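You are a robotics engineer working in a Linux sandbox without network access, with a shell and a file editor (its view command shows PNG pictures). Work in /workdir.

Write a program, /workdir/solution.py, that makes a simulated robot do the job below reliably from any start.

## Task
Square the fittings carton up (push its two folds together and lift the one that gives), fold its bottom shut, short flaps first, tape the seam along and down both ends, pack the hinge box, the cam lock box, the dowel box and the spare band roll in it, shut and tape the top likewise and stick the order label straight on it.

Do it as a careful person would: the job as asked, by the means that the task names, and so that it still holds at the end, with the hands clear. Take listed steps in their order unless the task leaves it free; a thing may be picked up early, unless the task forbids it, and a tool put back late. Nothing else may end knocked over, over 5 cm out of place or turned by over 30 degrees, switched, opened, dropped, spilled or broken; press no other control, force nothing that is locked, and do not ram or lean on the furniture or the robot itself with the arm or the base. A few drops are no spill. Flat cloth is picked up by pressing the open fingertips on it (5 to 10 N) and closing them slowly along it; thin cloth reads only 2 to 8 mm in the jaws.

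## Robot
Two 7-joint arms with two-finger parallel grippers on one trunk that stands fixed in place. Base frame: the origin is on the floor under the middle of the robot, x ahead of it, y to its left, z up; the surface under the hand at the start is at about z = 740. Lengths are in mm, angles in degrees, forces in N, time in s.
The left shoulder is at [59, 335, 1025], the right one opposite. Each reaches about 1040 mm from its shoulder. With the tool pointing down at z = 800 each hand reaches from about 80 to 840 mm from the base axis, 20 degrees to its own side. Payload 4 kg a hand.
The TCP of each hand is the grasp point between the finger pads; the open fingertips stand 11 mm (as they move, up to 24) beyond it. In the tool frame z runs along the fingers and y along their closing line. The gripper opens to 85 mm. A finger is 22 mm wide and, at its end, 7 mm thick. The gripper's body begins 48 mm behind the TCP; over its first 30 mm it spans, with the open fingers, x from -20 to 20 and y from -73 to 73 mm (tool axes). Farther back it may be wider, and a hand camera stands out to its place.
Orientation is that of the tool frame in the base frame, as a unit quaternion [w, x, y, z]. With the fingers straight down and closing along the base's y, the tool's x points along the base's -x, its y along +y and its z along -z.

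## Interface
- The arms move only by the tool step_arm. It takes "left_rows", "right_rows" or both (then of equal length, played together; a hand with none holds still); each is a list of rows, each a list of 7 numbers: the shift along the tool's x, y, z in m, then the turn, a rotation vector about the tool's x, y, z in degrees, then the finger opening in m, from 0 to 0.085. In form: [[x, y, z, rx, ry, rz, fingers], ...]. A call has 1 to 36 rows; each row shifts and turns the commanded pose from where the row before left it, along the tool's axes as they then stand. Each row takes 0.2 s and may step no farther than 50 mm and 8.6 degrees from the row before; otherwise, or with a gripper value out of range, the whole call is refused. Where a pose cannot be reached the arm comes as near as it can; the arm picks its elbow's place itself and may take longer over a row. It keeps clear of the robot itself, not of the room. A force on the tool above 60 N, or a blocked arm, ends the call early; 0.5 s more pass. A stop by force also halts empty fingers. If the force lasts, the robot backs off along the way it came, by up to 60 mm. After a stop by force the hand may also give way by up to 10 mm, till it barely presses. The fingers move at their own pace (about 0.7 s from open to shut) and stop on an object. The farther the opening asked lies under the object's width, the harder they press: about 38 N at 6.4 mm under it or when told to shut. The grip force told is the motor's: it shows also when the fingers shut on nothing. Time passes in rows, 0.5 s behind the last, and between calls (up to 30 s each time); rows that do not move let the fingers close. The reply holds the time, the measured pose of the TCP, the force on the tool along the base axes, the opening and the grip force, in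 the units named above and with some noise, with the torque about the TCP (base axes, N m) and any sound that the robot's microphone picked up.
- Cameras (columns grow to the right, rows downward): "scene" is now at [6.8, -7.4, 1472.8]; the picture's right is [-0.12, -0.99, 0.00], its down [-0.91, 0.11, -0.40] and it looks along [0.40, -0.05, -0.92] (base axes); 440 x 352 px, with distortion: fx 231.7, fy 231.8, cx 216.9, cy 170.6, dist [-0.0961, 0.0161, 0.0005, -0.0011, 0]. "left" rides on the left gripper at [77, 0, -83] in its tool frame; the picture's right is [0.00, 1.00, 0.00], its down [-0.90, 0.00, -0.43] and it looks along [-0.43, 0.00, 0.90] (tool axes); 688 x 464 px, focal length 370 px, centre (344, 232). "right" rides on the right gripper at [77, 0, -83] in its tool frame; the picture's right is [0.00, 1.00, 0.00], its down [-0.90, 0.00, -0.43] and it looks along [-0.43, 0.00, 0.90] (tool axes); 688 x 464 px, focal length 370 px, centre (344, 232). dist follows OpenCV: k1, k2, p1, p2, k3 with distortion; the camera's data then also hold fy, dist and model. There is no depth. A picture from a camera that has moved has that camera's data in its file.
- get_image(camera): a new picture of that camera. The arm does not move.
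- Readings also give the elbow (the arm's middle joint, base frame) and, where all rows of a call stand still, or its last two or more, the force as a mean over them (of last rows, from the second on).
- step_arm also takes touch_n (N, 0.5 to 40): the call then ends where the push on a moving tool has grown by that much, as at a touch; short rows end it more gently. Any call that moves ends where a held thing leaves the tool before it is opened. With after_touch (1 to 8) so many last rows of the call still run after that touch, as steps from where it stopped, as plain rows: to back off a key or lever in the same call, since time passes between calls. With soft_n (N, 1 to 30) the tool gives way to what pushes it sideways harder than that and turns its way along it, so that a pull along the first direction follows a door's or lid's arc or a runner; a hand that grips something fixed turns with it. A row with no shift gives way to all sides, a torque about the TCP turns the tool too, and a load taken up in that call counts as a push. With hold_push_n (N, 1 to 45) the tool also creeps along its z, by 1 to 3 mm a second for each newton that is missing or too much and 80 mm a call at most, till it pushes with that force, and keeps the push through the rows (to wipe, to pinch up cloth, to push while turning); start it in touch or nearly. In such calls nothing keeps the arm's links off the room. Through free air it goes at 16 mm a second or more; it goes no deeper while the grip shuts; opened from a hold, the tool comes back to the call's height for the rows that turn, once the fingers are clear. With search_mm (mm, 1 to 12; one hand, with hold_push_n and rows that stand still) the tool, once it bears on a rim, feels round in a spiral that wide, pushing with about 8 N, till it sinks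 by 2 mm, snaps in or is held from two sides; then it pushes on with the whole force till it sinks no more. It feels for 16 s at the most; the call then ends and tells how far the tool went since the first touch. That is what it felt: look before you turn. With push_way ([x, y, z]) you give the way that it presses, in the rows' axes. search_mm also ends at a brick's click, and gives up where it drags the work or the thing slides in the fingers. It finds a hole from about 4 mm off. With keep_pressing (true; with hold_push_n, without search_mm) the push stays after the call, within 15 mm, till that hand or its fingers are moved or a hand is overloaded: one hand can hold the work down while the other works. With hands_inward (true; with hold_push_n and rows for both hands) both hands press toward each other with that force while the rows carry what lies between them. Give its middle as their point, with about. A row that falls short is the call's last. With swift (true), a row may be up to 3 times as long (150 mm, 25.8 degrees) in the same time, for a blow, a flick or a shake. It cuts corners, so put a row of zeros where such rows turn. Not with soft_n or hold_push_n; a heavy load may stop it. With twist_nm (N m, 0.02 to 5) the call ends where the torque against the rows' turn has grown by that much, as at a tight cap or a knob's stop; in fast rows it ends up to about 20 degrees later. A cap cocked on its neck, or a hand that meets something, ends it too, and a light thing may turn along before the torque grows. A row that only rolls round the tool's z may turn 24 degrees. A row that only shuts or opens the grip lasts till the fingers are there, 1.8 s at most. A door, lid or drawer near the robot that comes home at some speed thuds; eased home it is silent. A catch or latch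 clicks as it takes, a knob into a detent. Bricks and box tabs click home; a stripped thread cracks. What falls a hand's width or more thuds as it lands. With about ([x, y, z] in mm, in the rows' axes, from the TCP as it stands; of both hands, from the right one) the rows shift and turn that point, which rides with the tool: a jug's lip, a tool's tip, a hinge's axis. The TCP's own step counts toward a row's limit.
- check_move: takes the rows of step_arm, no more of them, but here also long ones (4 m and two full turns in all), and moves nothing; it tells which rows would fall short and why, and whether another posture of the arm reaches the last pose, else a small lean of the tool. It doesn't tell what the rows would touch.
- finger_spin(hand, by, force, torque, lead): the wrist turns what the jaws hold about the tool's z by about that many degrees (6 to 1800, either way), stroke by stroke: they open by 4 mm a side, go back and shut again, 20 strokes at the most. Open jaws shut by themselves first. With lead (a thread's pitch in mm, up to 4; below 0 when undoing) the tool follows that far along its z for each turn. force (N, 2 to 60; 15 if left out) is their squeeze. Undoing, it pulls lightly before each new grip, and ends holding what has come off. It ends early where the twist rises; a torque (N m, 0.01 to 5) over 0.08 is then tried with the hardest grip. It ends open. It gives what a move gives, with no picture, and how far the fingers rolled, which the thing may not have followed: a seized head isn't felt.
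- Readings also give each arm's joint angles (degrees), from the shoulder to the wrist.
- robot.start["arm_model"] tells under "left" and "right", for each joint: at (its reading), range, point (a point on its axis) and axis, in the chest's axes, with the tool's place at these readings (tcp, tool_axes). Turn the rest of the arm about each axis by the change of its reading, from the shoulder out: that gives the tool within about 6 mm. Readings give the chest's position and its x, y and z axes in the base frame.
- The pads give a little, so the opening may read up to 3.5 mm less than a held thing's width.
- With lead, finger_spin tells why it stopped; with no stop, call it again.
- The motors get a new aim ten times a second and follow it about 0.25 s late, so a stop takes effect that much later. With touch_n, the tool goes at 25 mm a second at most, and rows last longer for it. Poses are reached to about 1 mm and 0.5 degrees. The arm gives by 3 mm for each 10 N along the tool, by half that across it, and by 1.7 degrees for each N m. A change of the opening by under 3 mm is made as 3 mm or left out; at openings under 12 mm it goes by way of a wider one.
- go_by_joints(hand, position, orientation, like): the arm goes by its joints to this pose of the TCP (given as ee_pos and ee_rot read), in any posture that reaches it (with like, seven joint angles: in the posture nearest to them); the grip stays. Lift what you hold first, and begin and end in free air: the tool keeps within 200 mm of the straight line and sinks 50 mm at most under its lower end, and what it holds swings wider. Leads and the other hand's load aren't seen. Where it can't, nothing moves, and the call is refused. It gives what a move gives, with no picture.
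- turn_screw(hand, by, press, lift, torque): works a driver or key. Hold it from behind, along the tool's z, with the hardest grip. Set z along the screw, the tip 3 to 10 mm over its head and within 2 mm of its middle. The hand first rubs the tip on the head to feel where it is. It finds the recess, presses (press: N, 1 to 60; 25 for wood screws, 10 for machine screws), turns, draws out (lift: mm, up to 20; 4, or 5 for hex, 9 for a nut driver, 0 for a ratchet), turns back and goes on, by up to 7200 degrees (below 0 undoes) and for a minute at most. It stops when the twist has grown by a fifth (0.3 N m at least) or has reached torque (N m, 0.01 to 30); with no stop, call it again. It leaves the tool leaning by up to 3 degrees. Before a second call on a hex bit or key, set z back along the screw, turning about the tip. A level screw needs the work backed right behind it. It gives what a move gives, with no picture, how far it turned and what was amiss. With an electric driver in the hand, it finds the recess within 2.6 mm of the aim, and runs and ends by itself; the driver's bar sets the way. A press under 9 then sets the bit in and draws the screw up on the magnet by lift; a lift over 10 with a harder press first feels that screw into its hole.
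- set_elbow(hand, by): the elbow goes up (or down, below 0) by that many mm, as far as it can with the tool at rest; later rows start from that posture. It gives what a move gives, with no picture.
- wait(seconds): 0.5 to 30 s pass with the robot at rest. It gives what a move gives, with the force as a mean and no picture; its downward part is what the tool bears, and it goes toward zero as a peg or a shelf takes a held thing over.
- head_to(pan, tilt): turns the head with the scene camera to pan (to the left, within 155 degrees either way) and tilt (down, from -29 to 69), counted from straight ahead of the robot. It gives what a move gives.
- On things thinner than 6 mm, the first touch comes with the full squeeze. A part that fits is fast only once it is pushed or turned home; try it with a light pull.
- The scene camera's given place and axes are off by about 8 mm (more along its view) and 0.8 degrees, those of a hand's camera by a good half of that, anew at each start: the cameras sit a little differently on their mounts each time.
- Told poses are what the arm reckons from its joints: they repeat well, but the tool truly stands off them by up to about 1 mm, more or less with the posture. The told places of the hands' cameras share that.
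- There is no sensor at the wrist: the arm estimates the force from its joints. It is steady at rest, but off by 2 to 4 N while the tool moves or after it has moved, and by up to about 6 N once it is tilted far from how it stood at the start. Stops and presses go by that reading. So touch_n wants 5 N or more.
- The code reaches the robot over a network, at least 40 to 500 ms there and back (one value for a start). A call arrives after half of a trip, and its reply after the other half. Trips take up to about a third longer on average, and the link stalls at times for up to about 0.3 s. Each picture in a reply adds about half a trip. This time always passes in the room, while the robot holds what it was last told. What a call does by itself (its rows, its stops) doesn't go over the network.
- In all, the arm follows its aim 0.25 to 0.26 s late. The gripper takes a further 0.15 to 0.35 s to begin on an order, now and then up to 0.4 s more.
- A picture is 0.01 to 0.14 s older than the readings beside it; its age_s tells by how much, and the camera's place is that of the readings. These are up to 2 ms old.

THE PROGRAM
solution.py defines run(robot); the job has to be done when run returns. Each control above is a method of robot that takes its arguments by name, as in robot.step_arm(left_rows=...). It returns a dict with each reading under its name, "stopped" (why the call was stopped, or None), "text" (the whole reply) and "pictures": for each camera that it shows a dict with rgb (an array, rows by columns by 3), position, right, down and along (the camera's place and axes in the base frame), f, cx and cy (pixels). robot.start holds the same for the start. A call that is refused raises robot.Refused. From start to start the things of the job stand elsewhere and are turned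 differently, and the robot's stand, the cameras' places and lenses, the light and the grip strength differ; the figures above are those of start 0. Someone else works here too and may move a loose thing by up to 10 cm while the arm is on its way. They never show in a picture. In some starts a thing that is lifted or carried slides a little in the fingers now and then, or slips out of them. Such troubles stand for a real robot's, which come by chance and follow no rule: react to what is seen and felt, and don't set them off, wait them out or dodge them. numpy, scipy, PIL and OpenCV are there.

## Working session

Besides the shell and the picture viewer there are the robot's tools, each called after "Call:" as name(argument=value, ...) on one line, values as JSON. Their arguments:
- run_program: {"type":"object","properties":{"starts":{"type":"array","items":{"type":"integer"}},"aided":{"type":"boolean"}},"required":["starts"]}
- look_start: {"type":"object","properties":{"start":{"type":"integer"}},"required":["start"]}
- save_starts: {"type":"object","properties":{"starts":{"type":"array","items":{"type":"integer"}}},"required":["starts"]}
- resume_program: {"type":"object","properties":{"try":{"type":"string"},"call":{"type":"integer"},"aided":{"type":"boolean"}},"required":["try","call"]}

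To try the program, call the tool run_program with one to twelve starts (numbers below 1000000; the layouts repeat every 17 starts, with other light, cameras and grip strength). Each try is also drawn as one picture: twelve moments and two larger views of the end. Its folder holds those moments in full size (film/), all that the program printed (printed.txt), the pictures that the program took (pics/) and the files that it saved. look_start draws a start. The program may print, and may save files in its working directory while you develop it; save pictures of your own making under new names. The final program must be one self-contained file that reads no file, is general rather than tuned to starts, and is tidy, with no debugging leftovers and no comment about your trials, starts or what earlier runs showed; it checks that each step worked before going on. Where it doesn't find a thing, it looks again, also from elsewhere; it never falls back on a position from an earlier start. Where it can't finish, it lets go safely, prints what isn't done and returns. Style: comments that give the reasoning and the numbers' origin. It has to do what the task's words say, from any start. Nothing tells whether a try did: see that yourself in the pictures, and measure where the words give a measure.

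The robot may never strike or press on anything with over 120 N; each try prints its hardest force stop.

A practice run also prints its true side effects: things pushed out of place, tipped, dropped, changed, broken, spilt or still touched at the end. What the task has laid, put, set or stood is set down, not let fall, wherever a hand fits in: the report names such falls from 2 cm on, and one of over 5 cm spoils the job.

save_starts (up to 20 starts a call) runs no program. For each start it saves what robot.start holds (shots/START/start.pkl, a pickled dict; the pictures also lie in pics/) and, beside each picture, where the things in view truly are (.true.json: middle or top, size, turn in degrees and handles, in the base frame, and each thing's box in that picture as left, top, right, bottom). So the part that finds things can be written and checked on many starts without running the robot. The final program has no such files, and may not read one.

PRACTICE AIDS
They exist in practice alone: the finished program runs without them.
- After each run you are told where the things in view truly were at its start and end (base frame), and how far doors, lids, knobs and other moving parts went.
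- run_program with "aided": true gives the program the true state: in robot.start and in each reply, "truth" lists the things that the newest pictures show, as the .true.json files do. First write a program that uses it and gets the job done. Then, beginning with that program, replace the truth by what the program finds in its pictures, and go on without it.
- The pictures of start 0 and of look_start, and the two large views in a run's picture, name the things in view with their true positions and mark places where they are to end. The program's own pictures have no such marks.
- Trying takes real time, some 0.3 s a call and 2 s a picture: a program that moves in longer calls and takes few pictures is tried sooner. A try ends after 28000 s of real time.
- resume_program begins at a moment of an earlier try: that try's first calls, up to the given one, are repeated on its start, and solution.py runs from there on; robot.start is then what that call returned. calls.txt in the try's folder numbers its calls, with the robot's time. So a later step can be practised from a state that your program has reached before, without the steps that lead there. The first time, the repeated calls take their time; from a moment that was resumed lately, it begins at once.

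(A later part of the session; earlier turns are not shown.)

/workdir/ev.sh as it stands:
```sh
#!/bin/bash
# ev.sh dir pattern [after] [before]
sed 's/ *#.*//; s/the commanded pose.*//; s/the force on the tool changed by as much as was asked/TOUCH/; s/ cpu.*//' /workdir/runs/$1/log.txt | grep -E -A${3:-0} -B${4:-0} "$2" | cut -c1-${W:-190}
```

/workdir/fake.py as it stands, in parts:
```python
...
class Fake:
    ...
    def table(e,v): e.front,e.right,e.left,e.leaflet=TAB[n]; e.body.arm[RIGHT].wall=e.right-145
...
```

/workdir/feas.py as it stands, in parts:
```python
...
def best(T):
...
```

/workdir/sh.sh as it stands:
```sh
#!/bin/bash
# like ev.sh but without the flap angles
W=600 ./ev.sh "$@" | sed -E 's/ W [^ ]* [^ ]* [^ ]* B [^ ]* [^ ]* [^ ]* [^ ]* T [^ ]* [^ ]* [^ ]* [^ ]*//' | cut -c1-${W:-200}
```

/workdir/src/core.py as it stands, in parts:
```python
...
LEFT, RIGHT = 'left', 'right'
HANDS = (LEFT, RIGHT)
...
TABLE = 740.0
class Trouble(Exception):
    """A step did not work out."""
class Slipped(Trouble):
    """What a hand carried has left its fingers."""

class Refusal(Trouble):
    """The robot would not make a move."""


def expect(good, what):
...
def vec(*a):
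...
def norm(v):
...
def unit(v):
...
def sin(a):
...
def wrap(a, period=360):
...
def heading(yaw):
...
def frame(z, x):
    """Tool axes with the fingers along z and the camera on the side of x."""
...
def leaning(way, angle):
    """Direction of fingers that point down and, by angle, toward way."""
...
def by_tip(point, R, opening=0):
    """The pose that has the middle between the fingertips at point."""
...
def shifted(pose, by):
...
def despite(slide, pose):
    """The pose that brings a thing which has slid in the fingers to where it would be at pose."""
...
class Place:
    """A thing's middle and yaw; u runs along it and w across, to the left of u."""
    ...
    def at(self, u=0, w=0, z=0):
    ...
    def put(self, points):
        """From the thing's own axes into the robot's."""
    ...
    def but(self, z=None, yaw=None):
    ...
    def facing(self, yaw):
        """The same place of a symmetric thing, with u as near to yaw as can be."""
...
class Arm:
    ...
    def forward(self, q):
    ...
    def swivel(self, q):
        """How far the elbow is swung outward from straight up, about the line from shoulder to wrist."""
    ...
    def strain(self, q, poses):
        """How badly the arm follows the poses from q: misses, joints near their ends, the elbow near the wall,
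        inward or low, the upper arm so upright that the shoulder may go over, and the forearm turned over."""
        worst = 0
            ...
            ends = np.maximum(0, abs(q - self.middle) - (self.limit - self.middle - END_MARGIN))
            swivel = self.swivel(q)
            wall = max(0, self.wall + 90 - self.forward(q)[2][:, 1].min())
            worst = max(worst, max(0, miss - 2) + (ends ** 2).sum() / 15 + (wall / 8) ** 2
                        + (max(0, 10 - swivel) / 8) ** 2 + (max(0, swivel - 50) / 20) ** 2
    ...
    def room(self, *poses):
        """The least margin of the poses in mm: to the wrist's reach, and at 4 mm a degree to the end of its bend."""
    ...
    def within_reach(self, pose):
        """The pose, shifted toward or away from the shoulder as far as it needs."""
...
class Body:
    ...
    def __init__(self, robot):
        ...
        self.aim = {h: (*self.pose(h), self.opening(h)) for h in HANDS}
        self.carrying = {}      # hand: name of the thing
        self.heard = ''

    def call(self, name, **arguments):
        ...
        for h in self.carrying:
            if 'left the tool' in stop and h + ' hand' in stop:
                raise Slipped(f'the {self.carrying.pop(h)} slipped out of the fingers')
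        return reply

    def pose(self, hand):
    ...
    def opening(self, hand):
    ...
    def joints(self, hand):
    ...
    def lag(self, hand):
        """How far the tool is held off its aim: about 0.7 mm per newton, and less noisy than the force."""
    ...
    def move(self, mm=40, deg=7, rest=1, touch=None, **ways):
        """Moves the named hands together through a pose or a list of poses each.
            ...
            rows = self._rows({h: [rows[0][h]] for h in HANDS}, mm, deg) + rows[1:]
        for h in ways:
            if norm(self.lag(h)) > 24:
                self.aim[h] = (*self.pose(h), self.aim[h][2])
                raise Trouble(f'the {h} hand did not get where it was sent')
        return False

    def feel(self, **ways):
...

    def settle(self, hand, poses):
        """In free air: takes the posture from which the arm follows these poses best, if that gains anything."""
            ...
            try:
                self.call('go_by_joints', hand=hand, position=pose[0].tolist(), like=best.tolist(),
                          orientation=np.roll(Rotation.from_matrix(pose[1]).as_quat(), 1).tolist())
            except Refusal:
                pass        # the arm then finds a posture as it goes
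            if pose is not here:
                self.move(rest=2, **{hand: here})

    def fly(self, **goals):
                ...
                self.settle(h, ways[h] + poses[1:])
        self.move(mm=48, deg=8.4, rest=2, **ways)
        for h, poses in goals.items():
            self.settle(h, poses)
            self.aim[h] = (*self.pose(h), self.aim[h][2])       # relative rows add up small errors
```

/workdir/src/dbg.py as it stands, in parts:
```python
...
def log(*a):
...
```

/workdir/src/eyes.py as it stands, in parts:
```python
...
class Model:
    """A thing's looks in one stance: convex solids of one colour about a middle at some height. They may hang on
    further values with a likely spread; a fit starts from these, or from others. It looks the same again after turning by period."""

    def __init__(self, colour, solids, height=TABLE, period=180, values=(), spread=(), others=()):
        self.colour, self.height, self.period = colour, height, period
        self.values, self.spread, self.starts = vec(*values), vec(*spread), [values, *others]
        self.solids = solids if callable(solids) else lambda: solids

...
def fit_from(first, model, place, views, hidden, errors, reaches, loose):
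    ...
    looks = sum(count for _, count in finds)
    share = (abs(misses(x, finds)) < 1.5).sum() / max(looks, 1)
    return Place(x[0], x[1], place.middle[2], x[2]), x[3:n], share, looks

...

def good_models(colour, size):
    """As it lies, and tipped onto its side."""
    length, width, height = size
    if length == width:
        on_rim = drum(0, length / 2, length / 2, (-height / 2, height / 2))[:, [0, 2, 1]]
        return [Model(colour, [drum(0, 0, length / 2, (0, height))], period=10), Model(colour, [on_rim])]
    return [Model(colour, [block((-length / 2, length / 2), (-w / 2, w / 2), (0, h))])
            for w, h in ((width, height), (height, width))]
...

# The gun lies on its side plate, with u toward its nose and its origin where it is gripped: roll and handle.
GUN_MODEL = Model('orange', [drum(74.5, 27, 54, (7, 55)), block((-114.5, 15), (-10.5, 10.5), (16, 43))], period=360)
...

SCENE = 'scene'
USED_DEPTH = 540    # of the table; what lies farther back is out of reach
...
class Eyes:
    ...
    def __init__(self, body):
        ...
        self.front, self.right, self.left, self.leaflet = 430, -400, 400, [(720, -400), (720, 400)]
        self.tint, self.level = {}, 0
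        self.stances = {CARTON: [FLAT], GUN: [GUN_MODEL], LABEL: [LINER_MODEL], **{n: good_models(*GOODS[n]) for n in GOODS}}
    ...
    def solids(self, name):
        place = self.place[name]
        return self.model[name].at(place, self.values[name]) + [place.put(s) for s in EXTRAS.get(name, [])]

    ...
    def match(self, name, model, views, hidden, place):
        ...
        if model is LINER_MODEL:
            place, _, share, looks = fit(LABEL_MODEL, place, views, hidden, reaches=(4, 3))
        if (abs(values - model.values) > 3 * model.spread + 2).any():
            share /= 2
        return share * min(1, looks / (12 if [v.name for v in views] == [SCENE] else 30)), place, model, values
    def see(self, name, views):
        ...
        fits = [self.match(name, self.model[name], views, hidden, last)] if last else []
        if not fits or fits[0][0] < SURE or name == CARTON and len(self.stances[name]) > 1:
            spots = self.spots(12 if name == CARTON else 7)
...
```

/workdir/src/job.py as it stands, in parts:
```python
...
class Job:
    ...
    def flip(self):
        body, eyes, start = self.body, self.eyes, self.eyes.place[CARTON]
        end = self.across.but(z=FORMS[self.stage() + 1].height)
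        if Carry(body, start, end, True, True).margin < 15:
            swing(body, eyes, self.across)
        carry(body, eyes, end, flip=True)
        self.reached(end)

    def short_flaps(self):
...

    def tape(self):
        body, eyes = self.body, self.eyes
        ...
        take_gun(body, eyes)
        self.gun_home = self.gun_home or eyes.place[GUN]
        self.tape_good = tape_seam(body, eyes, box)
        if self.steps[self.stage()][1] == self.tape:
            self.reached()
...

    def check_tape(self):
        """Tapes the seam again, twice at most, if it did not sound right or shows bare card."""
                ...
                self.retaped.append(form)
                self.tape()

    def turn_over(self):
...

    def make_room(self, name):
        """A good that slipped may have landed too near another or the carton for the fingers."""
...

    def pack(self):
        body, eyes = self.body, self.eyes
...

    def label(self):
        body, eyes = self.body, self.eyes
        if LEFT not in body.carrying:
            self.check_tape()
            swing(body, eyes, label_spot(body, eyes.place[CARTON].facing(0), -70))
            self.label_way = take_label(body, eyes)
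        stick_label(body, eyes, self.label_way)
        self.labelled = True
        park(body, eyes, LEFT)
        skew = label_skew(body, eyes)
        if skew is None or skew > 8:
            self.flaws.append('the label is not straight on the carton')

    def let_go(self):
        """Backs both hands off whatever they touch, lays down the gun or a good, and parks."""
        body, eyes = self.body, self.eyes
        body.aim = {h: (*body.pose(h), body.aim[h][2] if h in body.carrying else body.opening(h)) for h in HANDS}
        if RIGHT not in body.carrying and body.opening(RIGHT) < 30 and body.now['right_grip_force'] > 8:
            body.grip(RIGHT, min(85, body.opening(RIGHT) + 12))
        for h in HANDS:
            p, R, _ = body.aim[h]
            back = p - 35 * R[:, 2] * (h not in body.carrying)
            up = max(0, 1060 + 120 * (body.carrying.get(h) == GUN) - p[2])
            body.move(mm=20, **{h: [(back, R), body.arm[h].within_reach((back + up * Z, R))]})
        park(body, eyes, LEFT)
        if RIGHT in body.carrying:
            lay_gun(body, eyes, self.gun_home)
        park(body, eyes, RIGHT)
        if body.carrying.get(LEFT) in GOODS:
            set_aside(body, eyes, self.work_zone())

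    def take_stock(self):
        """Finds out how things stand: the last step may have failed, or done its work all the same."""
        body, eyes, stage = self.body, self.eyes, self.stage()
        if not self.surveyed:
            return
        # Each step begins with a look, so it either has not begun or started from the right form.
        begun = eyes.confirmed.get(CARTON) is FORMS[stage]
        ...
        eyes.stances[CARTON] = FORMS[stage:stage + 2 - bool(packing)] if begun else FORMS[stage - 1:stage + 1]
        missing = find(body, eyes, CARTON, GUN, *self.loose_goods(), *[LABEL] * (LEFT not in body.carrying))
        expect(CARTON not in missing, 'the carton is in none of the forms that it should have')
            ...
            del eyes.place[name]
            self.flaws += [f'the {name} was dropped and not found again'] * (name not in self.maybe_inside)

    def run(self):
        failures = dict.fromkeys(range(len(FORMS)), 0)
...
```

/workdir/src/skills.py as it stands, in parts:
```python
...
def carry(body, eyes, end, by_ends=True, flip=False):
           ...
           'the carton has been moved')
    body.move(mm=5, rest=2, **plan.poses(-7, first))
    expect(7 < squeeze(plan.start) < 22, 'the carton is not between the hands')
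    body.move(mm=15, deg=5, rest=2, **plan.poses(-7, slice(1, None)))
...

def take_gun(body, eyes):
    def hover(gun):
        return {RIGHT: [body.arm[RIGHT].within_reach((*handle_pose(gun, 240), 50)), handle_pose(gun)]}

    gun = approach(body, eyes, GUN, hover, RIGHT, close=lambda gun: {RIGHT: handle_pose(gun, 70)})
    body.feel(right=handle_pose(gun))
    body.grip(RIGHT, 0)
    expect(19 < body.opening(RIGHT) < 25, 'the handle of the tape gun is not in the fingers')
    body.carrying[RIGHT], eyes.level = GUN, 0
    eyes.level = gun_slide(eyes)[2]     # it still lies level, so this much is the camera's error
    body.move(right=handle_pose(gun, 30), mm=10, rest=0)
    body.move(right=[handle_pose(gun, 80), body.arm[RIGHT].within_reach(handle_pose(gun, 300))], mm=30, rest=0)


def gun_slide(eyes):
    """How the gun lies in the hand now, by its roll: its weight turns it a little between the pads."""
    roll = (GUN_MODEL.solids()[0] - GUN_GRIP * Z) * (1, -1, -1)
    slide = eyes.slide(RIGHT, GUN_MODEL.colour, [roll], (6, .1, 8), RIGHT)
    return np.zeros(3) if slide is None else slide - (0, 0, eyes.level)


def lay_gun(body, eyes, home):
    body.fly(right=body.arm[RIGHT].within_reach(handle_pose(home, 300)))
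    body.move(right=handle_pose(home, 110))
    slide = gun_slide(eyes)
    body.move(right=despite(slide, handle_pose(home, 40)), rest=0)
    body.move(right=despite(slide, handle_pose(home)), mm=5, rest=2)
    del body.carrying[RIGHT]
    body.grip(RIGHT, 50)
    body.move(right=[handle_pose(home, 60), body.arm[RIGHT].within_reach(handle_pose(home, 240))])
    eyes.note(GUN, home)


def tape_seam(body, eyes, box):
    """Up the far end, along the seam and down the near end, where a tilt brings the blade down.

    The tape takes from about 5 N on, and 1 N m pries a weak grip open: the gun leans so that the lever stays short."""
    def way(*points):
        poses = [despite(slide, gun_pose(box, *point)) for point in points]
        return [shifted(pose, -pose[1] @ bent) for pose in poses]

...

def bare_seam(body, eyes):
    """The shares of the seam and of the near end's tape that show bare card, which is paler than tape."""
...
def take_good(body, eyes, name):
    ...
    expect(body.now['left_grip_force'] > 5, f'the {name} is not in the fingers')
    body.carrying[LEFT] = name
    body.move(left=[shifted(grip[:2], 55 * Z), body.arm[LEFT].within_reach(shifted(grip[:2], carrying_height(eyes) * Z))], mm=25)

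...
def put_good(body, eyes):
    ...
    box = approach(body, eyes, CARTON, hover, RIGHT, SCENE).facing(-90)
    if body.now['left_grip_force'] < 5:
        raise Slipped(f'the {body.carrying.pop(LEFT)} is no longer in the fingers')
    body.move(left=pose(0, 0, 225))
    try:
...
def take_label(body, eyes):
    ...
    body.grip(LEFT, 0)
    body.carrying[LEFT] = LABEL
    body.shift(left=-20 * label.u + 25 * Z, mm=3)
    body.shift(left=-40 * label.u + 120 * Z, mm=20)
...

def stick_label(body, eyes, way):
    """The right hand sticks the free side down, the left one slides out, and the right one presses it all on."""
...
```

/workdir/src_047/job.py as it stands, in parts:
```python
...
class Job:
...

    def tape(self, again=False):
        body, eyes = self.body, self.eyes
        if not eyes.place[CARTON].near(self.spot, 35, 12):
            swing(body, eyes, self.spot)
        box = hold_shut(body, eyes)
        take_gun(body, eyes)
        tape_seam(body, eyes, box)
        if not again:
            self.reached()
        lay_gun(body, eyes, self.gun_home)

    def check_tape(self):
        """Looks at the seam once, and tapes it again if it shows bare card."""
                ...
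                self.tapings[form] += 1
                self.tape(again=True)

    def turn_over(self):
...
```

View /workdir/v/a.png

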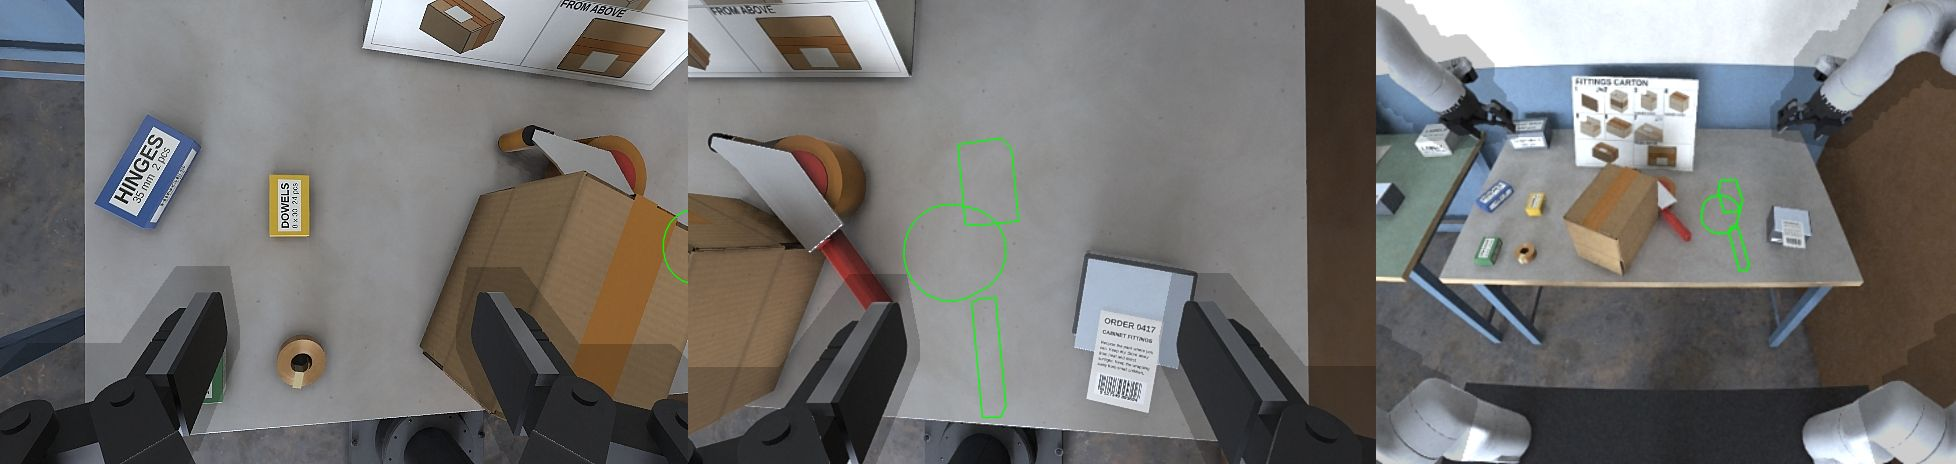

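```bash
cd /workdir
for d in runs/047_start* runs/050_start*; do ./sh.sh $(basename $d) "carry:(1140|1079).*left the tool" 1 1 | cut -c1-170 | sed "s/^/$(basename $d) /"; done
```

```text
047_start10 60 carry:1077  l[575 206 827] e[3 10 -1] F[2 16 -1] g61/2 r[566 -59 827] e[2 -7 -1] F[-1 -13 1] g62/4 | 572,70,742 y-92 t0
047_start10 61 carry:1079  l[596 200 828] e[0 0 0] F[0 2 1] g59/0 r[591 -66 827] e[0 0 0] F[1 -2 1] g62/1 | 594,67,742 y-91 t0 STOP stopped in row 2 (right hand): the held thing left
047_start10 62 carry:1079  l[619 193 828] e[1 8 -0] F[-2 13 1] g60/1 r[619 -73 828] e[1 -9 -1] F[-1 -13 1] g60/4 | 620,62,742 y-90 t0
050_start16 419 carry:1138  l[578 212 825] e[4 9 1] F[0 11 4] g61/2 r[579 -53 824] e[3 -8 1] F[1 -17 1] g62/3 | 605,81,895 y-90 t180
050_start16 420 carry:1140  l[594 213 930] e[0 0 0] F[-2 -0 -0] g60/0 r[595 -54 929] e[0 0 0] F[1 -5 -1] g60/0 | 671,80,908 y-90 t106 STOP stopped in row 19 (right hand): the held th
050_start16 421 carry:1140  l[607 206 817] e[0 2 2] F[-3 4 4] g61/2 r[608 -47 817] e[1 -2 2] F[0 -8 3] g61/1 | 496,81,742 y-90 t0
050_start3 184 carry:1138  l[634 188 875] e[6 8 2] F[10 11 1] g61/4 r[492 52 867] e[-5 -4 -2] F[-11 -8 1] g62/2 | 508,68,864 y-47 t90
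050_start3 185 carry:1140  l[593 237 875] e[0 0 0] F[2 2 0] g60/0 r[506 58 867] e[0 0 0] F[0 -1 2] g59/0 | 517,80,864 y-26 t90 STOP stopped in row 6 (left hand): the held thing left
050_start3 186 carry:1140  l[568 256 874] e[4 9 1] F[6 14 2] g61/3 r[518 65 866] e[-1 -7 -3] F[-2 -12 2] g60/3 | 523,87,864 y-15 t90
050_start3 --
050_start3 391 carry:1138  l[631 247 874] e[3 10 0] F[3 14 1] g60/1 r[611 51 870] e[2 -7 1] F[-2 -14 2] g61/4 | 610,74,864 y-6 t90
050_start3 392 carry:1140  l[602 253 874] e[0 0 0] F[3 3 0] g60/0 r[568 57 870] e[0 0 0] F[1 -2 1] g60/0 | 569,81,864 y-10 t90 STOP stopped in row 4 (right hand): the held thing lef
050_start3 393 carry:1140  l[569 256 874] e[4 10 0] F[7 15 1] g61/2 r[518 65 868] e[-0 -7 -1] F[-1 -13 5] g62/5 | 524,88,864 y-14 t90
050_start6 381 carry:1138  l[610 272 821] e[3 9 0] F[5 14 4] g61/1 r[611 7 819] e[3 -7 -2] F[-3 -11 0] g62/3 | 638,140,896 y-90 t180
050_start6 382 carry:1140  l[613 273 915] e[0 0 0] F[5 2 3] g60/0 r[612 7 913] e[0 0 0] F[-2 1 1] g60/0 | 663,140,973 y-90 t161 STOP stopped in row 11 (right hand): the held thing l
050_start6 383 carry:1140  l[638 273 819] e[2 8 3] F[3 11 4] g61/3 r[638 8 817] e[1 -8 1] F[-3 -12 4] g62/4 | 710,141,790 y-90 t90
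```

```bash
cd /workdir && python3 - <<'E'
import re,glob,collections
T=collections.Counter()
for f in glob.glob('runs/0[45][07]_start*/log.txt'):
    L=[l for l in open(f) if re.match(r'\d+ ',l)]
    for a,b in zip(L,L[1:]):
        if re.match(r'\d+ carry:(1140|1079)',a) and re.match(r'\d+ carry:(1142|1081)',b):
            g=dict(zip('lr',re.findall(r' g(\d+)/(\d+)',a)))
            m=re.search(r'STOP.*\((l|r)\w+ hand\)',b)
            for h in 'lr':
                T[(int(g[h][1]), bool(m and m[1]==h))]+=1
for k in range(0,9): print(k,T[(k,True)],T[(k,False)])
E
```

```text
0 0 8
1 1 58
2 21 116
3 19 31
4 17 6
5 3 0
6 1 1
7 0 0
8 0 0
```

```bash
cd /workdir && cp -r src src_050 && python3 - <<'E'
def sub(f,a,b,n=1):
    s=open('src/'+f).read(); assert s.count(a)>=1,(f,a); assert n==0 or s.count(a)==n,(f,a,s.count(a)); open('src/'+f,'w').write(s.replace(a,b))
def between(f,a,b,new):
    s=open('src/'+f).read(); i=s.index(a); j=s.index(b,i); open('src/'+f,'w').write(s[:i]+new+s[j:])

# ---- core
sub('core.py',"""        self.carrying = {}      # hand: name of the thing
""","""        self.carrying, self.width = {}, {}      # by hand: the name of the thing, and the opening on it
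""")
sub('core.py',"""            if 'left the tool' in stop and h + ' hand' in stop:
                raise Slipped(f'the {self.carrying.pop(h)} slipped out of the fingers')
        return reply
""","""            if ('left the tool' in stop and h + ' hand' in stop or self.now[h + '_grip_force'] < 4
                    or self.opening(h) < self.width[h] / 2 - 1):
                raise Slipped(f'the {self.carrying.pop(h)} slipped out of the fingers')
        return reply

    def hold(self, hand, name):
        self.carrying[hand], self.width[hand] = name, self.opening(hand)
""")
sub('core.py',"""            swivel = self.swivel(q)
            wall = max(0, self.wall + 90 - self.forward(q)[2][:, 1].min())
""","""            swivel, joints = self.swivel(q), self.forward(q)[2]
            wall = max(0, self.wall + 90 - joints[:, 1].min(), TABLE + 190 - joints[3, 2])
""")
sub('core.py',"""joints near their ends, the elbow near the wall,
        inward or low, the upper""","""joints near their ends, the elbow near the wall
        or the table, inward or far out, the upper""")
sub('core.py',"""            try:
                self.call('go_by_joints', hand=hand, position=pose[0].tolist(), like=best.tolist(),
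                          orientation=np.roll(Rotation.from_matrix(pose[1]).as_quat(), 1).tolist())
            except Refusal:
                pass        # the arm then finds a posture as it goes
""","""            self.by_joints(hand, pose, best)
""")
sub('core.py',"""    def settle(self, hand, poses):""","""    def by_joints(self, hand, pose, like):
        \"\"\"Where that is refused, the arm has to find a posture as it goes.\"\"\"
        try:
            self.call('go_by_joints', hand=hand, position=pose[0].tolist(), like=like.tolist(),
                      orientation=np.roll(Rotation.from_matrix(pose[1]).as_quat(), 1).tolist())
            self.aim[hand] = (*pose[:2], self.aim[hand][2])
        except Refusal:
            pass

    def settle(self, hand, poses):""")
sub('core.py','''class Refusal(Trouble):''','''class FellShort(Trouble):
    """A hand did not get where it was sent."""


class Refusal(Trouble):''')
sub('core.py',"""        for h in ways:
            if norm(self.lag(h)) > 24:
                self.aim[h] = (*self.pose(h), self.aim[h][2])
                raise Trouble(f'the {h} hand did not get where it was sent')
        return False
""","""        short = [h for h in ways if norm(self.lag(h)) > 24]
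        for h in short:
            self.aim[h] = (*self.pose(h), self.aim[h][2])
        if short:
            raise FellShort(f'the {short[0]} hand did not get where it was sent')
        return False
""")
sub('core.py',"""        self.move(mm=48, deg=8.4, rest=2, **ways)
        for h, poses in goals.items():
            self.settle(h, poses)
""","""        try:
            self.move(mm=48, deg=8.4, rest=2, **ways)
        except FellShort:
            # A joint has come to its end. High over the table, an empty hand may go on by its joints.
            for h, (goal, *_) in goals.items():
                postures = list(self.arm[h].postures(goal))
                if postures and h not in self.carrying and min(goal[0][2], self.aim[h][0][2]) > TABLE + 200:
                    self.by_joints(h, goal, min(postures, key=lambda q: self.arm[h].strain(q, [goal])))
            self.move(rest=2, **{h: poses[0] for h, poses in goals.items()})
        for h, poses in goals.items():
            self.settle(h, poses)
""")

# ---- eyes
sub('eyes.py','''    further values with a likely spread; a fit starts from these, or from others. It looks the same again after turning by period."""

    def __init__(self, colour, solids, height=TABLE, period=180, values=(), spread=(), others=()):
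        self.colour, self.height, self.period = colour, height, period
''','''    further values with a likely spread; a fit starts from these, or from others. It looks the same again after
    turning by period. Extras are parts of other colours, which are in the way all the same."""

    def __init__(self, colour, solids, height=TABLE, period=180, values=(), spread=(), others=(), extras=()):
        self.colour, self.height, self.period, self.extras = colour, height, period, extras
''')
sub('eyes.py',"""    share = (abs(misses(x, finds)) < 1.5).sum() / max(looks, 1)
""","""    # An edge fits within a pixel and a half or, from close by, within a millimetre.
    middle = np.vstack(solids(x)).mean(0)
    slack = [max(1.5, v.focal[0] / max(norm(v.position - middle), 60)) for v in views]
    share = (abs(misses(x, finds)) < np.repeat(slack, [len(found[0]) for found, _ in finds])).sum() / max(looks, 1)
""")
sub('eyes.py',"""def good_models(colour, size):
    \"\"\"As it lies, and tipped onto its side.\"\"\"
    length, width, height = size
    if length == width:
        on_rim = drum(0, length / 2, length / 2, (-height / 2, height / 2))[:, [0, 2, 1]]
        return [Model(colour, [drum(0, 0, length / 2, (0, height))], period=10), Model(colour, [on_rim])]
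""","""def wheel(radius, width):
    return drum(0, radius, radius, (-width / 2, width / 2))[:, [0, 2, 1]]


def good_models(colour, size):
    \"\"\"As it lies, and tipped onto its side.\"\"\"
    length, width, height = size
    if length == width:
        return [Model(colour, [drum(0, 0, length / 2, (0, height))], period=10), Model(colour, [wheel(length / 2, height)])]
""")
between('eyes.py',"# The gun lies on its side plate","SCENE = 'scene'",'''# The gun lies on its side plate, with u toward its nose and its origin where it is gripped: roll, handle and nose.
GUN_PARTS = drum(74.5, 27, 54, (7, 55)), block((-114.5, 15), (-10.5, 10.5), (16, 43)), block((104, 193), (-45, 5), (3, 55))
GUN_MODEL = Model('orange', GUN_PARTS[:2], period=360, extras=GUN_PARTS[2:])
GUN_GRIP = 37       # height of the TCP on the handle, with the fingertips 3 mm under it
# After a fall it may lie with the plate up, or stand on its roll.
TURNED_PARTS = [part * (1, -1, -1) + 58 * Z for part in GUN_PARTS]
UPSIDE_DOWN = Model('orange', TURNED_PARTS[:2], period=360, extras=TURNED_PARTS[2:])
ON_ITS_ROLL = Model('orange', [wheel(54, 48)], extras=[block((-150, 150), (-25, 25), (0, 80))])
# The label juts out toward -u from the liner on its dispenser, which helps to find it.
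LABEL_MODEL = Model('white', [sheet((-45, 45), (-30, 30), (0, 0))], TABLE + 75)
LINER_MODEL = Model('white', [sheet((-45, 45), (-30, 30), (0, 0)), sheet((4, 95), (-50, 50), (0, 0))], TABLE + 75, 360,
                    extras=[block((6, 98), (-53, 53), (-75, 0))])

''')
sub('eyes.py',"[place.put(s) for s in EXTRAS.get(name, [])]","[place.put(s) for s in self.model[name].extras]")
sub('eyes.py',"""            place, _, share, looks = fit(LABEL_MODEL, place, views, hidden, reaches=(4, 3))
""","""            place, _, share, looks = fit(LABEL_MODEL, place, views, hidden, reaches=(4, 3))
            share *= share      # the bare liner has half of that outline too
""")
sub('eyes.py',"self.tint, self.level = {}, 0","self.tint, self.level = {}, np.zeros(3)")
sub('eyes.py',"if not fits or fits[0][0] < SURE or name == CARTON and len(self.stances[name]) > 1:","if not fits or fits[0][0] < SURE or name in (CARTON, GUN) and len(self.stances[name]) > 1:")

# ---- skills: carry
sub('skills.py',"""    body.move(mm=5, rest=2, **plan.poses(-7, first))
    expect(7 < squeeze""","""    # The push spreads the fingers. They open as it comes, or the robot takes it for a grip and stops when that fades.
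    body.move(mm=5, rest=0, **{h: (*poses[0][:2], SPREAD - 4) for h, poses in plan.poses(-5, first).items()})
    body.move(mm=5, rest=3, **plan.poses(-7, first))
    expect(7 < squeeze""")

# ---- skills: gun
between('skills.py',"def take_gun(body, eyes):","def bare_seam(body, eyes):",'''def take_gun(body, eyes):
    """Returns where it lay."""
    def hover(gun):
        return {RIGHT: [body.arm[RIGHT].within_reach((*handle_pose(gun, 240), 50)), handle_pose(gun)]}

    model = eyes.model[GUN]
    gun = approach(body, eyes, GUN, hover, RIGHT, close=lambda gun: {RIGHT: handle_pose(gun, 70)})
    expect(eyes.model[GUN] is model, 'the tape gun does not lie as it seemed to')
    body.feel(right=handle_pose(gun))
    body.grip(RIGHT, 0)
    expect(19 < body.opening(RIGHT) < 25, 'the handle of the tape gun is not in the fingers')
    eyes.level = np.zeros(3)
    eyes.level = gun_slide(eyes, eyes.level)    # it has not slid yet, so this much is the camera's error
    body.hold(RIGHT, GUN)
    del eyes.place[GUN]
    eyes.stances[GUN] = [GUN_MODEL, UPSIDE_DOWN, ON_ITS_ROLL]
    body.move(right=handle_pose(gun, 30), mm=10, rest=0)
    body.move(right=[handle_pose(gun, 80), body.arm[RIGHT].within_reach(handle_pose(gun, 300))], mm=30, rest=0)
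    return gun


def gun_slide(eyes, otherwise):
    """How the gun lies in the hand now, by its roll: its weight turns it a little between the pads."""
    roll = (GUN_PARTS[0] - GUN_GRIP * Z) * (1, -1, -1)
    slide = eyes.slide(RIGHT, GUN_MODEL.colour, [roll], (6, .1, 8), RIGHT)
    return otherwise if slide is None else slide - eyes.level


def lay_gun(body, eyes, home):
    body.fly(right=body.arm[RIGHT].within_reach(handle_pose(home, 300)))
    body.move(right=handle_pose(home, 110))
    slide = gun_slide(eyes, np.zeros(3))
    body.move(right=despite(slide, handle_pose(home, 40)), rest=0)
    body.move(right=despite(slide, handle_pose(home)), mm=5, rest=2)
    del body.carrying[RIGHT]
    eyes.note(GUN, home, GUN_MODEL)
    eyes.stances[GUN] = [GUN_MODEL]
    body.grip(RIGHT, 50)
    body.move(right=[handle_pose(home, 60), body.arm[RIGHT].within_reach(handle_pose(home, 240))])


def tipping_poses(gun, side):
    """Shut fingertips that come down beside a gun on its roll, and push it over by the roll's top."""
    R = frame(leaning(side * gun.w, 15), gun.u * np.sign(gun.u[0]))
    return [by_tip(gun.at(0, side * w, z), R) for w, z in ((-65, 150), (-55, 85), (-30, 85), (20, 80), (20, 150))]


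def tip_gun_over(body, eyes, side):
    def hover(gun):
        return {RIGHT: body.arm[RIGHT].within_reach(eye_pose(gun.at(z=380), gun.middle, X))}

    before = eyes.place[GUN]
    poses = tipping_poses(approach(body, eyes, GUN, hover, RIGHT).facing(before.yaw), side)
    expect(eyes.model[GUN] is ON_ITS_ROLL, 'the tape gun does not lie as it seemed to')
    body.fly(right=[body.arm[RIGHT].within_reach(shifted(poses[0], 100 * Z)), *poses])
    body.move(right=poses[0])
    body.feel(right=poses[1:4])
    body.move(right=[poses[4], body.arm[RIGHT].within_reach(shifted(poses[4], 100 * Z))])


def turn_gun_over(body, eyes):
    """The right hand holds the gun by the wrong side. It lets it hang nose down for the left hand,
    which takes the handle from the other side and lays the gun on a free spot."""
    left, behind = body.arm[LEFT], -42      # the left fingers keep 20 mm from the right ones
    others = eyes.others()[::2]

    def pose(gun, height=0):
        return handle_pose(Place(*gun.at(behind), gun.yaw), height)

    def merit(gun):
        outline = gun.put(np.vstack([GUN_PARTS[0][:24:2], np.linspace((-115, 0, 0), (190, -30, 0), 12)]))
        gap = min(cdist(outline[:, :2], others[1:, :2]).min(), eyes.room(outline[:16]).min(), eyes.room(outline[16:]).min() + 30,
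                  hand_gap((*pose(gun), 50), others), hand_gap((*handle_pose(gun), 50), others))
        return min(gap, 25) + min(left.room(pose(gun, 150)), body.arm[RIGHT].room(handle_pose(gun, 70)), 15) - abs(gun.yaw) / 10

    spots = [Place(*spot, TABLE, yaw) for spot in eyes.spots(25, 20) for yaw in (-40, -20, 0)
             if -350 < spot[1] < eyes.place[CARTON].middle[1] - 100]
    spot = max(spots, key=merit)
    point = vec(550, spot.middle[1] + 20, TABLE + 340)
    # The fingertips of each hand reach 3 mm past the handle, whose middle is 7.5 beyond the TCP.
    given, taken = (point - 7.5 * Y, frame(Y, -Z)), (point + 7.5 * Y - behind * Z, frame(-Y, -Z), 55)
    body.fly(right=given)
    body.fly(left=[shifted(taken, 110 * Y), taken, left.within_reach(pose(spot, 260)), pose(spot)])
    body.feel(left=taken)
    body.grip(LEFT, 0)
    expect(19 < body.opening(LEFT) < 25, 'the left hand has missed the handle')
    body.hold(LEFT, body.carrying.pop(RIGHT))
    body.grip(RIGHT, 55)
    body.shift(right=-110 * Y, mm=15)
    park(body, eyes, RIGHT)
    body.fly(left=[left.within_reach(pose(spot, 260)), pose(spot)])
    body.move(left=pose(spot, 170))
    body.move(left=pose(spot), mm=8, rest=2)      # slowly: held this far back, its nose may hang
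    del body.carrying[LEFT]
    eyes.note(GUN, spot, GUN_MODEL)
    body.grip(LEFT, 50)
    body.move(left=[pose(spot, 60), left.within_reach(pose(spot, 260))])
    park(body, eyes, LEFT)


def tape_seam(body, eyes, box):
    """Up the far end, along the seam and down the near end, where a tilt brings the blade down.

    The tape takes from about 5 N on, and 1 N m pries a weak grip open: the gun leans so that the lever stays short.
    For the same reason the roller is lifted round the corners. Returns whether it all sounded right."""
    def way(*points):
        poses = [despite(slide, gun_pose(box, *point)) for point in points]
        return [shifted(pose, -pose[1] @ bent) for pose in poses]

    def roll(normal, wanted, *points):
        """Rolls through the points, and takes what the hand then is held off too little or too much, in mm,
        for the gun having given in the jaws. Returns that."""
        body.move(right=way(*points), mm=4, deg=2.5, rest=2)
        miss = np.clip(wanted - (body.lag(RIGHT) - free) @ normal, -3, 3)
        bent[:] += miss * normal @ body.aim[RIGHT][1]
        return miss

    def tape_end(side, u, lean, heights):
        """Presses on an end and rolls over it, again and harder until the tape is heard to unwind, once in 20 mm."""
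        normal, (first, *others) = side * box.u, [(side * u, height, lean) for height in heights]
        for harder in range(3):
            body.heard = ''
            for _ in range(4):
                if roll(normal, 4 + harder, first) < 1:
                    break
            body.move(right=way(*others), mm=4, rest=2)
            if body.heard.count('rip') - body.heard.count('snap') >= 3:
                return True
        return False

    slide, bent = np.zeros(3), np.zeros(3)
    body.fly(right=way(*TAPE_WAY))
    slide = gun_slide(eyes, np.full(3, 99))
    expect(abs(slide[2]) < 13 and abs(slide[0]) < 15, 'the tape gun has slid in the fingers')
    body.move(right=way((150, 40, 0), (145, -30, 0)), mm=15, rest=3)
    free = body.lag(RIGHT)
    ends = tape_end(1, 117, FAR_LEAN, (-30, DOWN, -5))
    roll(Z, 5, (119, 8, 0), (117, 16, 0), (105, 15, 0), (98, 8, 0))
    roll(Z, 5, (40, 8, 0))
    # The tape now holds the flaps: the left hand makes way and pins the carton from the side.
    aside = beside_pose(box)
    body.shift(left=50 * Z)
    body.shift(left=100 * box.w)
    body.fly(left=shifted(aside, 45 * Z + 15 * box.w))
    body.move(left=shifted(aside, 20 * Z))
    body.move(left=aside, mm=6)
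    roll(Z, 5, (0, 8, 10), (-40, 8, 27))
    body.move(right=way((-80, 8, 44), (-106, 7, 52)), mm=4, deg=2.5, rest=1)
    bent[:] = 0
    body.move(right=way((-112, 18, 60), (-128, 13, 70), (-133, 0, 78), (-131, -11, LEAN)), mm=8, deg=4, rest=0)
    ends &= tape_end(-1, 121, LEAN, (-11, -28, DOWN))
    body.move(right=way((-123, DOWN, 55)), mm=8, deg=4, rest=0)
    for u, lean in ((-123, 40), (-124, 35), (-124, 30), (-122, 26)):
        body.heard = ''
        body.move(right=way((u, DOWN, lean)), mm=4, deg=2, rest=2)
        if cut := body.heard.rstrip().endswith('snap'):
            break
    body.move(right=way((-145, DOWN, 30)), mm=6)
    body.move(right=way((-150, 60, 20)))
    body.shift(left=40 * Z, mm=15)
    body.move(left=body.arm[LEFT].within_reach(shifted(aside, 110 * Z + 50 * box.w)))
    return ends and cut


''')
sub('skills.py',"    body.carrying[LEFT] = name\n","    body.hold(LEFT, name)\n")
sub('skills.py',"    body.carrying[LEFT] = LABEL\n","    body.hold(LEFT, LABEL)\n")
sub('skills.py',"""    if body.now['left_grip_force'] < 5:
        raise Slipped(f'the {body.carrying.pop(LEFT)} is no longer in the fingers')
""","")

# ---- skills: label
s=open('src/skills.py').read(); i=s.index("def stick_label(body, eyes, way):")
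s=s[:i]+'''def dab_poses(body, label, points):
    """Shut right fingertips at points (u, w, gap) over the label, leaning away from the shoulder as far as the reach needs."""
    arm = body.arm[RIGHT]
    away = unit((label.middle - arm.shoulder) * vec(1, 1, 0) + 300 * label.w)
    lean = next((a for a in range(20, 45, 4) if arm.room(by_tip(label.at(32, 20, 20), frame(leaning(away, a), label.u))) > 25), 45)
    return [by_tip(label.at(u, w, gap + 6 * sin(lean - 20)), frame(leaning(away, lean), label.u)) for u, w, gap in points]


def stick_label(body, eyes, way):
    """The right hand sticks the free side down, and the left one slides out."""
    def held(box, height):
        return shifted(label_pose(label_place(box), way, 10), height * Z)

    def hover(box):
        box = box.facing(0)
        return {LEFT: [held(box, 110), held(box, 9)],
                RIGHT: body.arm[RIGHT].within_reach(eye_pose(box.at(30, -110, 360), box.at(0, 30, 50), box.u))}

    box = approach(body, eyes, CARTON, hover, RIGHT, SCENE)
    place = label_place(box)
    body.move(left=held(box, 45), mm=15, rest=3)
    p, R, _ = label_pose(place, way, 0)
    slide = eyes.slide(LEFT, LABEL_MODEL.colour, [(s - p) @ R for s in LABEL_MODEL.at(place)], (6, 4, 6), RIGHT)
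    if slide is None:
        raise Slipped(f'the {body.carrying.pop(LEFT)} is not in the fingers')
    low = despite(slide, held(box, 9))
    body.move(left=[shifted(low, 30 * Z), low], mm=4, rest=2)
    high, near, down = dab_poses(body, place, [(15, -15, gap) for gap in (110, 20, -5)])
    body.fly(right=[body.arm[RIGHT].within_reach(high), down])
    body.move(right=near, mm=20)
    body.move(right=down, mm=5, rest=2)
    del body.carrying[LEFT]
    body.move(left=(*shifted(low, 7 * Z)[:2], 16), rest=3)
    body.shift(left=-45 * low[1][:, 2], mm=3)
    body.shift(left=-60 * low[1][:, 2] + 120 * Z)
    body.move(right=[near, body.arm[RIGHT].within_reach(high)], mm=15)


def find_label(body, eyes):
    """The label's place on the carton; None if it is not there."""
    def hover(box):
        return {RIGHT: body.arm[RIGHT].within_reach(eye_pose(box.at(z=380), box.middle, X))}

    place = label_place(approach(body, eyes, CARTON, hover, RIGHT, SCENE))
    view = eyes.view(RIGHT)
    found, _, share, _ = fit(LABEL_MODEL, place, [view], [view.hidden], reaches=(25, 14, 8, 4, 3))
    return found if share > SEEN else None


def press_label(body, label):
    """Dabs it on all over, with some 10 N."""
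    spots = [(u, w) for w in (-20, 0, 20) for u in (32, 11, -11, -32)]
    high, *dabs = dab_poses(body, label, [(0, 0, 110)] + [(u, w, gap) for u, w in spots for gap in (14, -5, -5, 14)])
    high = body.arm[RIGHT].within_reach(high)
    body.fly(right=[high, *dabs[1::16]])
    body.move(right=dabs[0], mm=20, rest=0)
    body.move(right=dabs, mm=10)
    body.move(right=high)
'''
open('src/skills.py','w').write(s)

# ---- job
sub('job.py',"""        end = self.across.but(z=FORMS[self.stage() + 1].height)
        if Carry(body, start, end, True, True).margin < 15:
            swing(body, eyes, self.across)
        carry(body, eyes, end, flip=True)
        self.reached(end)
""","""        # If it has tumbled so that its taped end is the near one, the flip stands it bottom up again.
        form = FORMS[5] if self.stage() == 6 and abs(wrap(start.yaw + 90)) > 90 else FORMS[self.stage() + 1]
        end = self.across.but(z=form.height)
        if Carry(body, start, end, True, True).margin < 15:
            swing(body, eyes, self.across)
        carry(body, eyes, end, flip=True)
        eyes.note(CARTON, end, form)
""")
between('job.py',"    def tape(self):","    def check_tape(self):",'''    def tape(self, again=False):
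        body, eyes = self.body, self.eyes
        swing(body, eyes, self.spot)
        box = hold_shut(body, eyes)
        self.gun_home = self.gun_home or eyes.place[GUN]
        self.gun_home = take_gun(body, eyes) if self.stage() == 4 else (take_gun(body, eyes) and self.gun_home)
        self.tape_good = tape_seam(body, eyes, box)
        if not again:
            self.reached()
        lay_gun(body, eyes, self.gun_home)

''')
sub('job.py',"""        self.gun_home = self.gun_home or eyes.place[GUN]
        self.gun_home = take_gun(body, eyes) if self.stage() == 4 else (take_gun(body, eyes) and self.gun_home)
""","""        self.gun_home = self.gun_home or eyes.place[GUN]
        take_gun(body, eyes)
""")
sub('job.py',"                self.tape()\n","                self.tape(again=True)\n")
between('job.py',"    def make_room(self, name):","    def pack(self):",'''    def make_way(self, gap):
        """Slides the carton off a thing that has landed beside it; gap tells the fingers' room from given obstacles."""
        body, eyes, box = self.body, self.eyes, self.eyes.place[CARTON]
        walls, others = eyes.points(CARTON)[1:], eyes.others(CARTON)[::3]

        def merit(shift):
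            return min(gap(walls + shift), 10) + min(cdist((walls + shift)[::4], others).min(), 20) - norm(shift) / 30

        shifts = [far * heading(way) for far in (50, 90, 130) for way in range(0, 360, 30)]
        shifts = [s for s in shifts if eyes.room(box.middle + s) > 85
                  and Carry(body, box, Place(*box.middle + s, box.yaw), abs(wrap(box.yaw, 180)) > 47, False).margin > 0]
        expect(shifts, 'there is no room to move the carton')
        swing(body, eyes, Place(*box.middle + max(shifts, key=merit), box.yaw))

    def make_room(self, name):
        """A good that slipped may have landed too near another or the carton for the fingers."""
        body, eyes = self.body, self.eyes

        def gap(obstacles):
            return pick_poses(body, eyes, name, eyes.place[name], obstacles)[0]

        if gap(eyes.others(name)) > 0:
            return
        neighbour = max([CARTON, *self.loose_goods()], key=lambda other: gap(eyes.others(name, other)) - 99 * (other == name))
        if neighbour == CARTON:
            self.make_way(gap)
            neighbour = name
        take_good(body, eyes, neighbour)
        set_aside(body, eyes, discs([self.across], TURNING + 35))
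        swing(body, eyes, self.across)

    def fetch_gun(self):
        """Brings a gun that has fallen back to its place, plate down."""
        body, eyes = self.body, self.eyes
        for _ in range(5):
            if len(eyes.stances[GUN]) == 1:
                return
            expect(GUN in eyes.place and look_over(body, eyes, GUN) or not find(body, eyes, GUN), 'the tape gun is not in sight')
            gun, stance = eyes.place[GUN], eyes.model[GUN]
            others = eyes.others(GUN)
            # Tipped over, it needs room to fall.
            side = max((1, -1), key=lambda side: min(norm(gun.at(0, 80 * side, 30) - point) for point in others))
            poses = tipping_poses(gun, side) if stance is ON_ITS_ROLL else [(*handle_pose(gun, up), 50) for up in (0, 40, 80)]

            def gap(obstacles):
                return min(hand_gap(pose, obstacles) for pose in poses)

            if gap(eyes.points(CARTON)) < 3:
                self.make_way(gap)
                park(body, eyes, LEFT)
            elif stance is ON_ITS_ROLL:
                tip_gun_over(body, eyes, side)
            else:
                take_gun(body, eyes)
                turn_gun_over(body, eyes) if stance is UPSIDE_DOWN else lay_gun(body, eyes, self.gun_home)
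        expect(len(eyes.stances[GUN]) == 1, 'the tape gun is not back in its place')

''')
between('job.py',"    def label(self):","    def take_stock(self):",'''    def label(self):
        body, eyes = self.body, self.eyes
        if LEFT not in body.carrying and (self.label_way is None or not find_label(body, eyes)):
            self.check_tape()
            swing(body, eyes, label_spot(body, eyes.place[CARTON].facing(0), -70))
            self.label_way = take_label(body, eyes)
        if LEFT in body.carrying:
            stick_label(body, eyes, self.label_way)
            park(body, eyes, LEFT)
        label = find_label(body, eyes)
        expect(label, 'the label is not on the carton')
        press_label(body, label)
        self.labelled = True
        self.flaws += ['the label is not straight'] * bool(abs(wrap(label.yaw - eyes.place[CARTON].yaw, 180)) > 8)

    def let_go(self):
        """Backs both hands off whatever they touch, lays down the gun or a good, and parks."""
        body, eyes = self.body, self.eyes
        body.aim = {h: (*body.pose(h), body.aim[h][2] if h in body.carrying else body.opening(h)) for h in HANDS}
        for h in sorted(HANDS, key=lambda h: -body.aim[h][0][2]):
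            if h not in body.carrying and body.opening(h) < 30 and body.now[h + '_grip_force'] > 8:
                body.grip(h, body.opening(h) + 12)
            p, R, _ = body.aim[h]
            back = p - 35 * R[:, 2] * (h not in body.carrying)
            up = max(0, 1060 + 120 * (body.carrying.get(h) == GUN) - p[2])
            with suppress(FellShort):
                body.move(mm=20, **{h: [(back, R), body.arm[h].within_reach((back + up * Z, R))]})
        park(body, eyes, LEFT)
        if RIGHT in body.carrying and eyes.model[GUN] is GUN_MODEL:
            lay_gun(body, eyes, self.gun_home)
        elif GUN in body.carrying.values():
            turn_gun_over(body, eyes)
        park(body, eyes, RIGHT)
        if body.carrying.get(LEFT) in GOODS:
            set_aside(body, eyes, self.work_zone())

''')
sub('job.py',"*[LABEL] * (LEFT not in body.carrying))","*[LABEL] * (self.label_way is None))")
sub('job.py',"""was dropped and not found again'] * (name not in self.maybe_inside)
""","""was dropped and not found again'] * (name not in self.maybe_inside)
        self.fetch_gun()
""")
sub('core.py',"import re\n","import re\nfrom contextlib import suppress\n")
E
grep -n "def turn_gun_over" -A3 src/skills.py | head -5
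```

```text
452:def turn_gun_over(body, eyes):
453-    """The right hand holds the gun by the wrong side. It lets it hang nose down for the left hand,
454-    which takes the handle from the other side and lays the gun on a free spot."""
455-    left, behind = body.arm[LEFT], -42      # the left fingers keep 20 mm from the right ones
```

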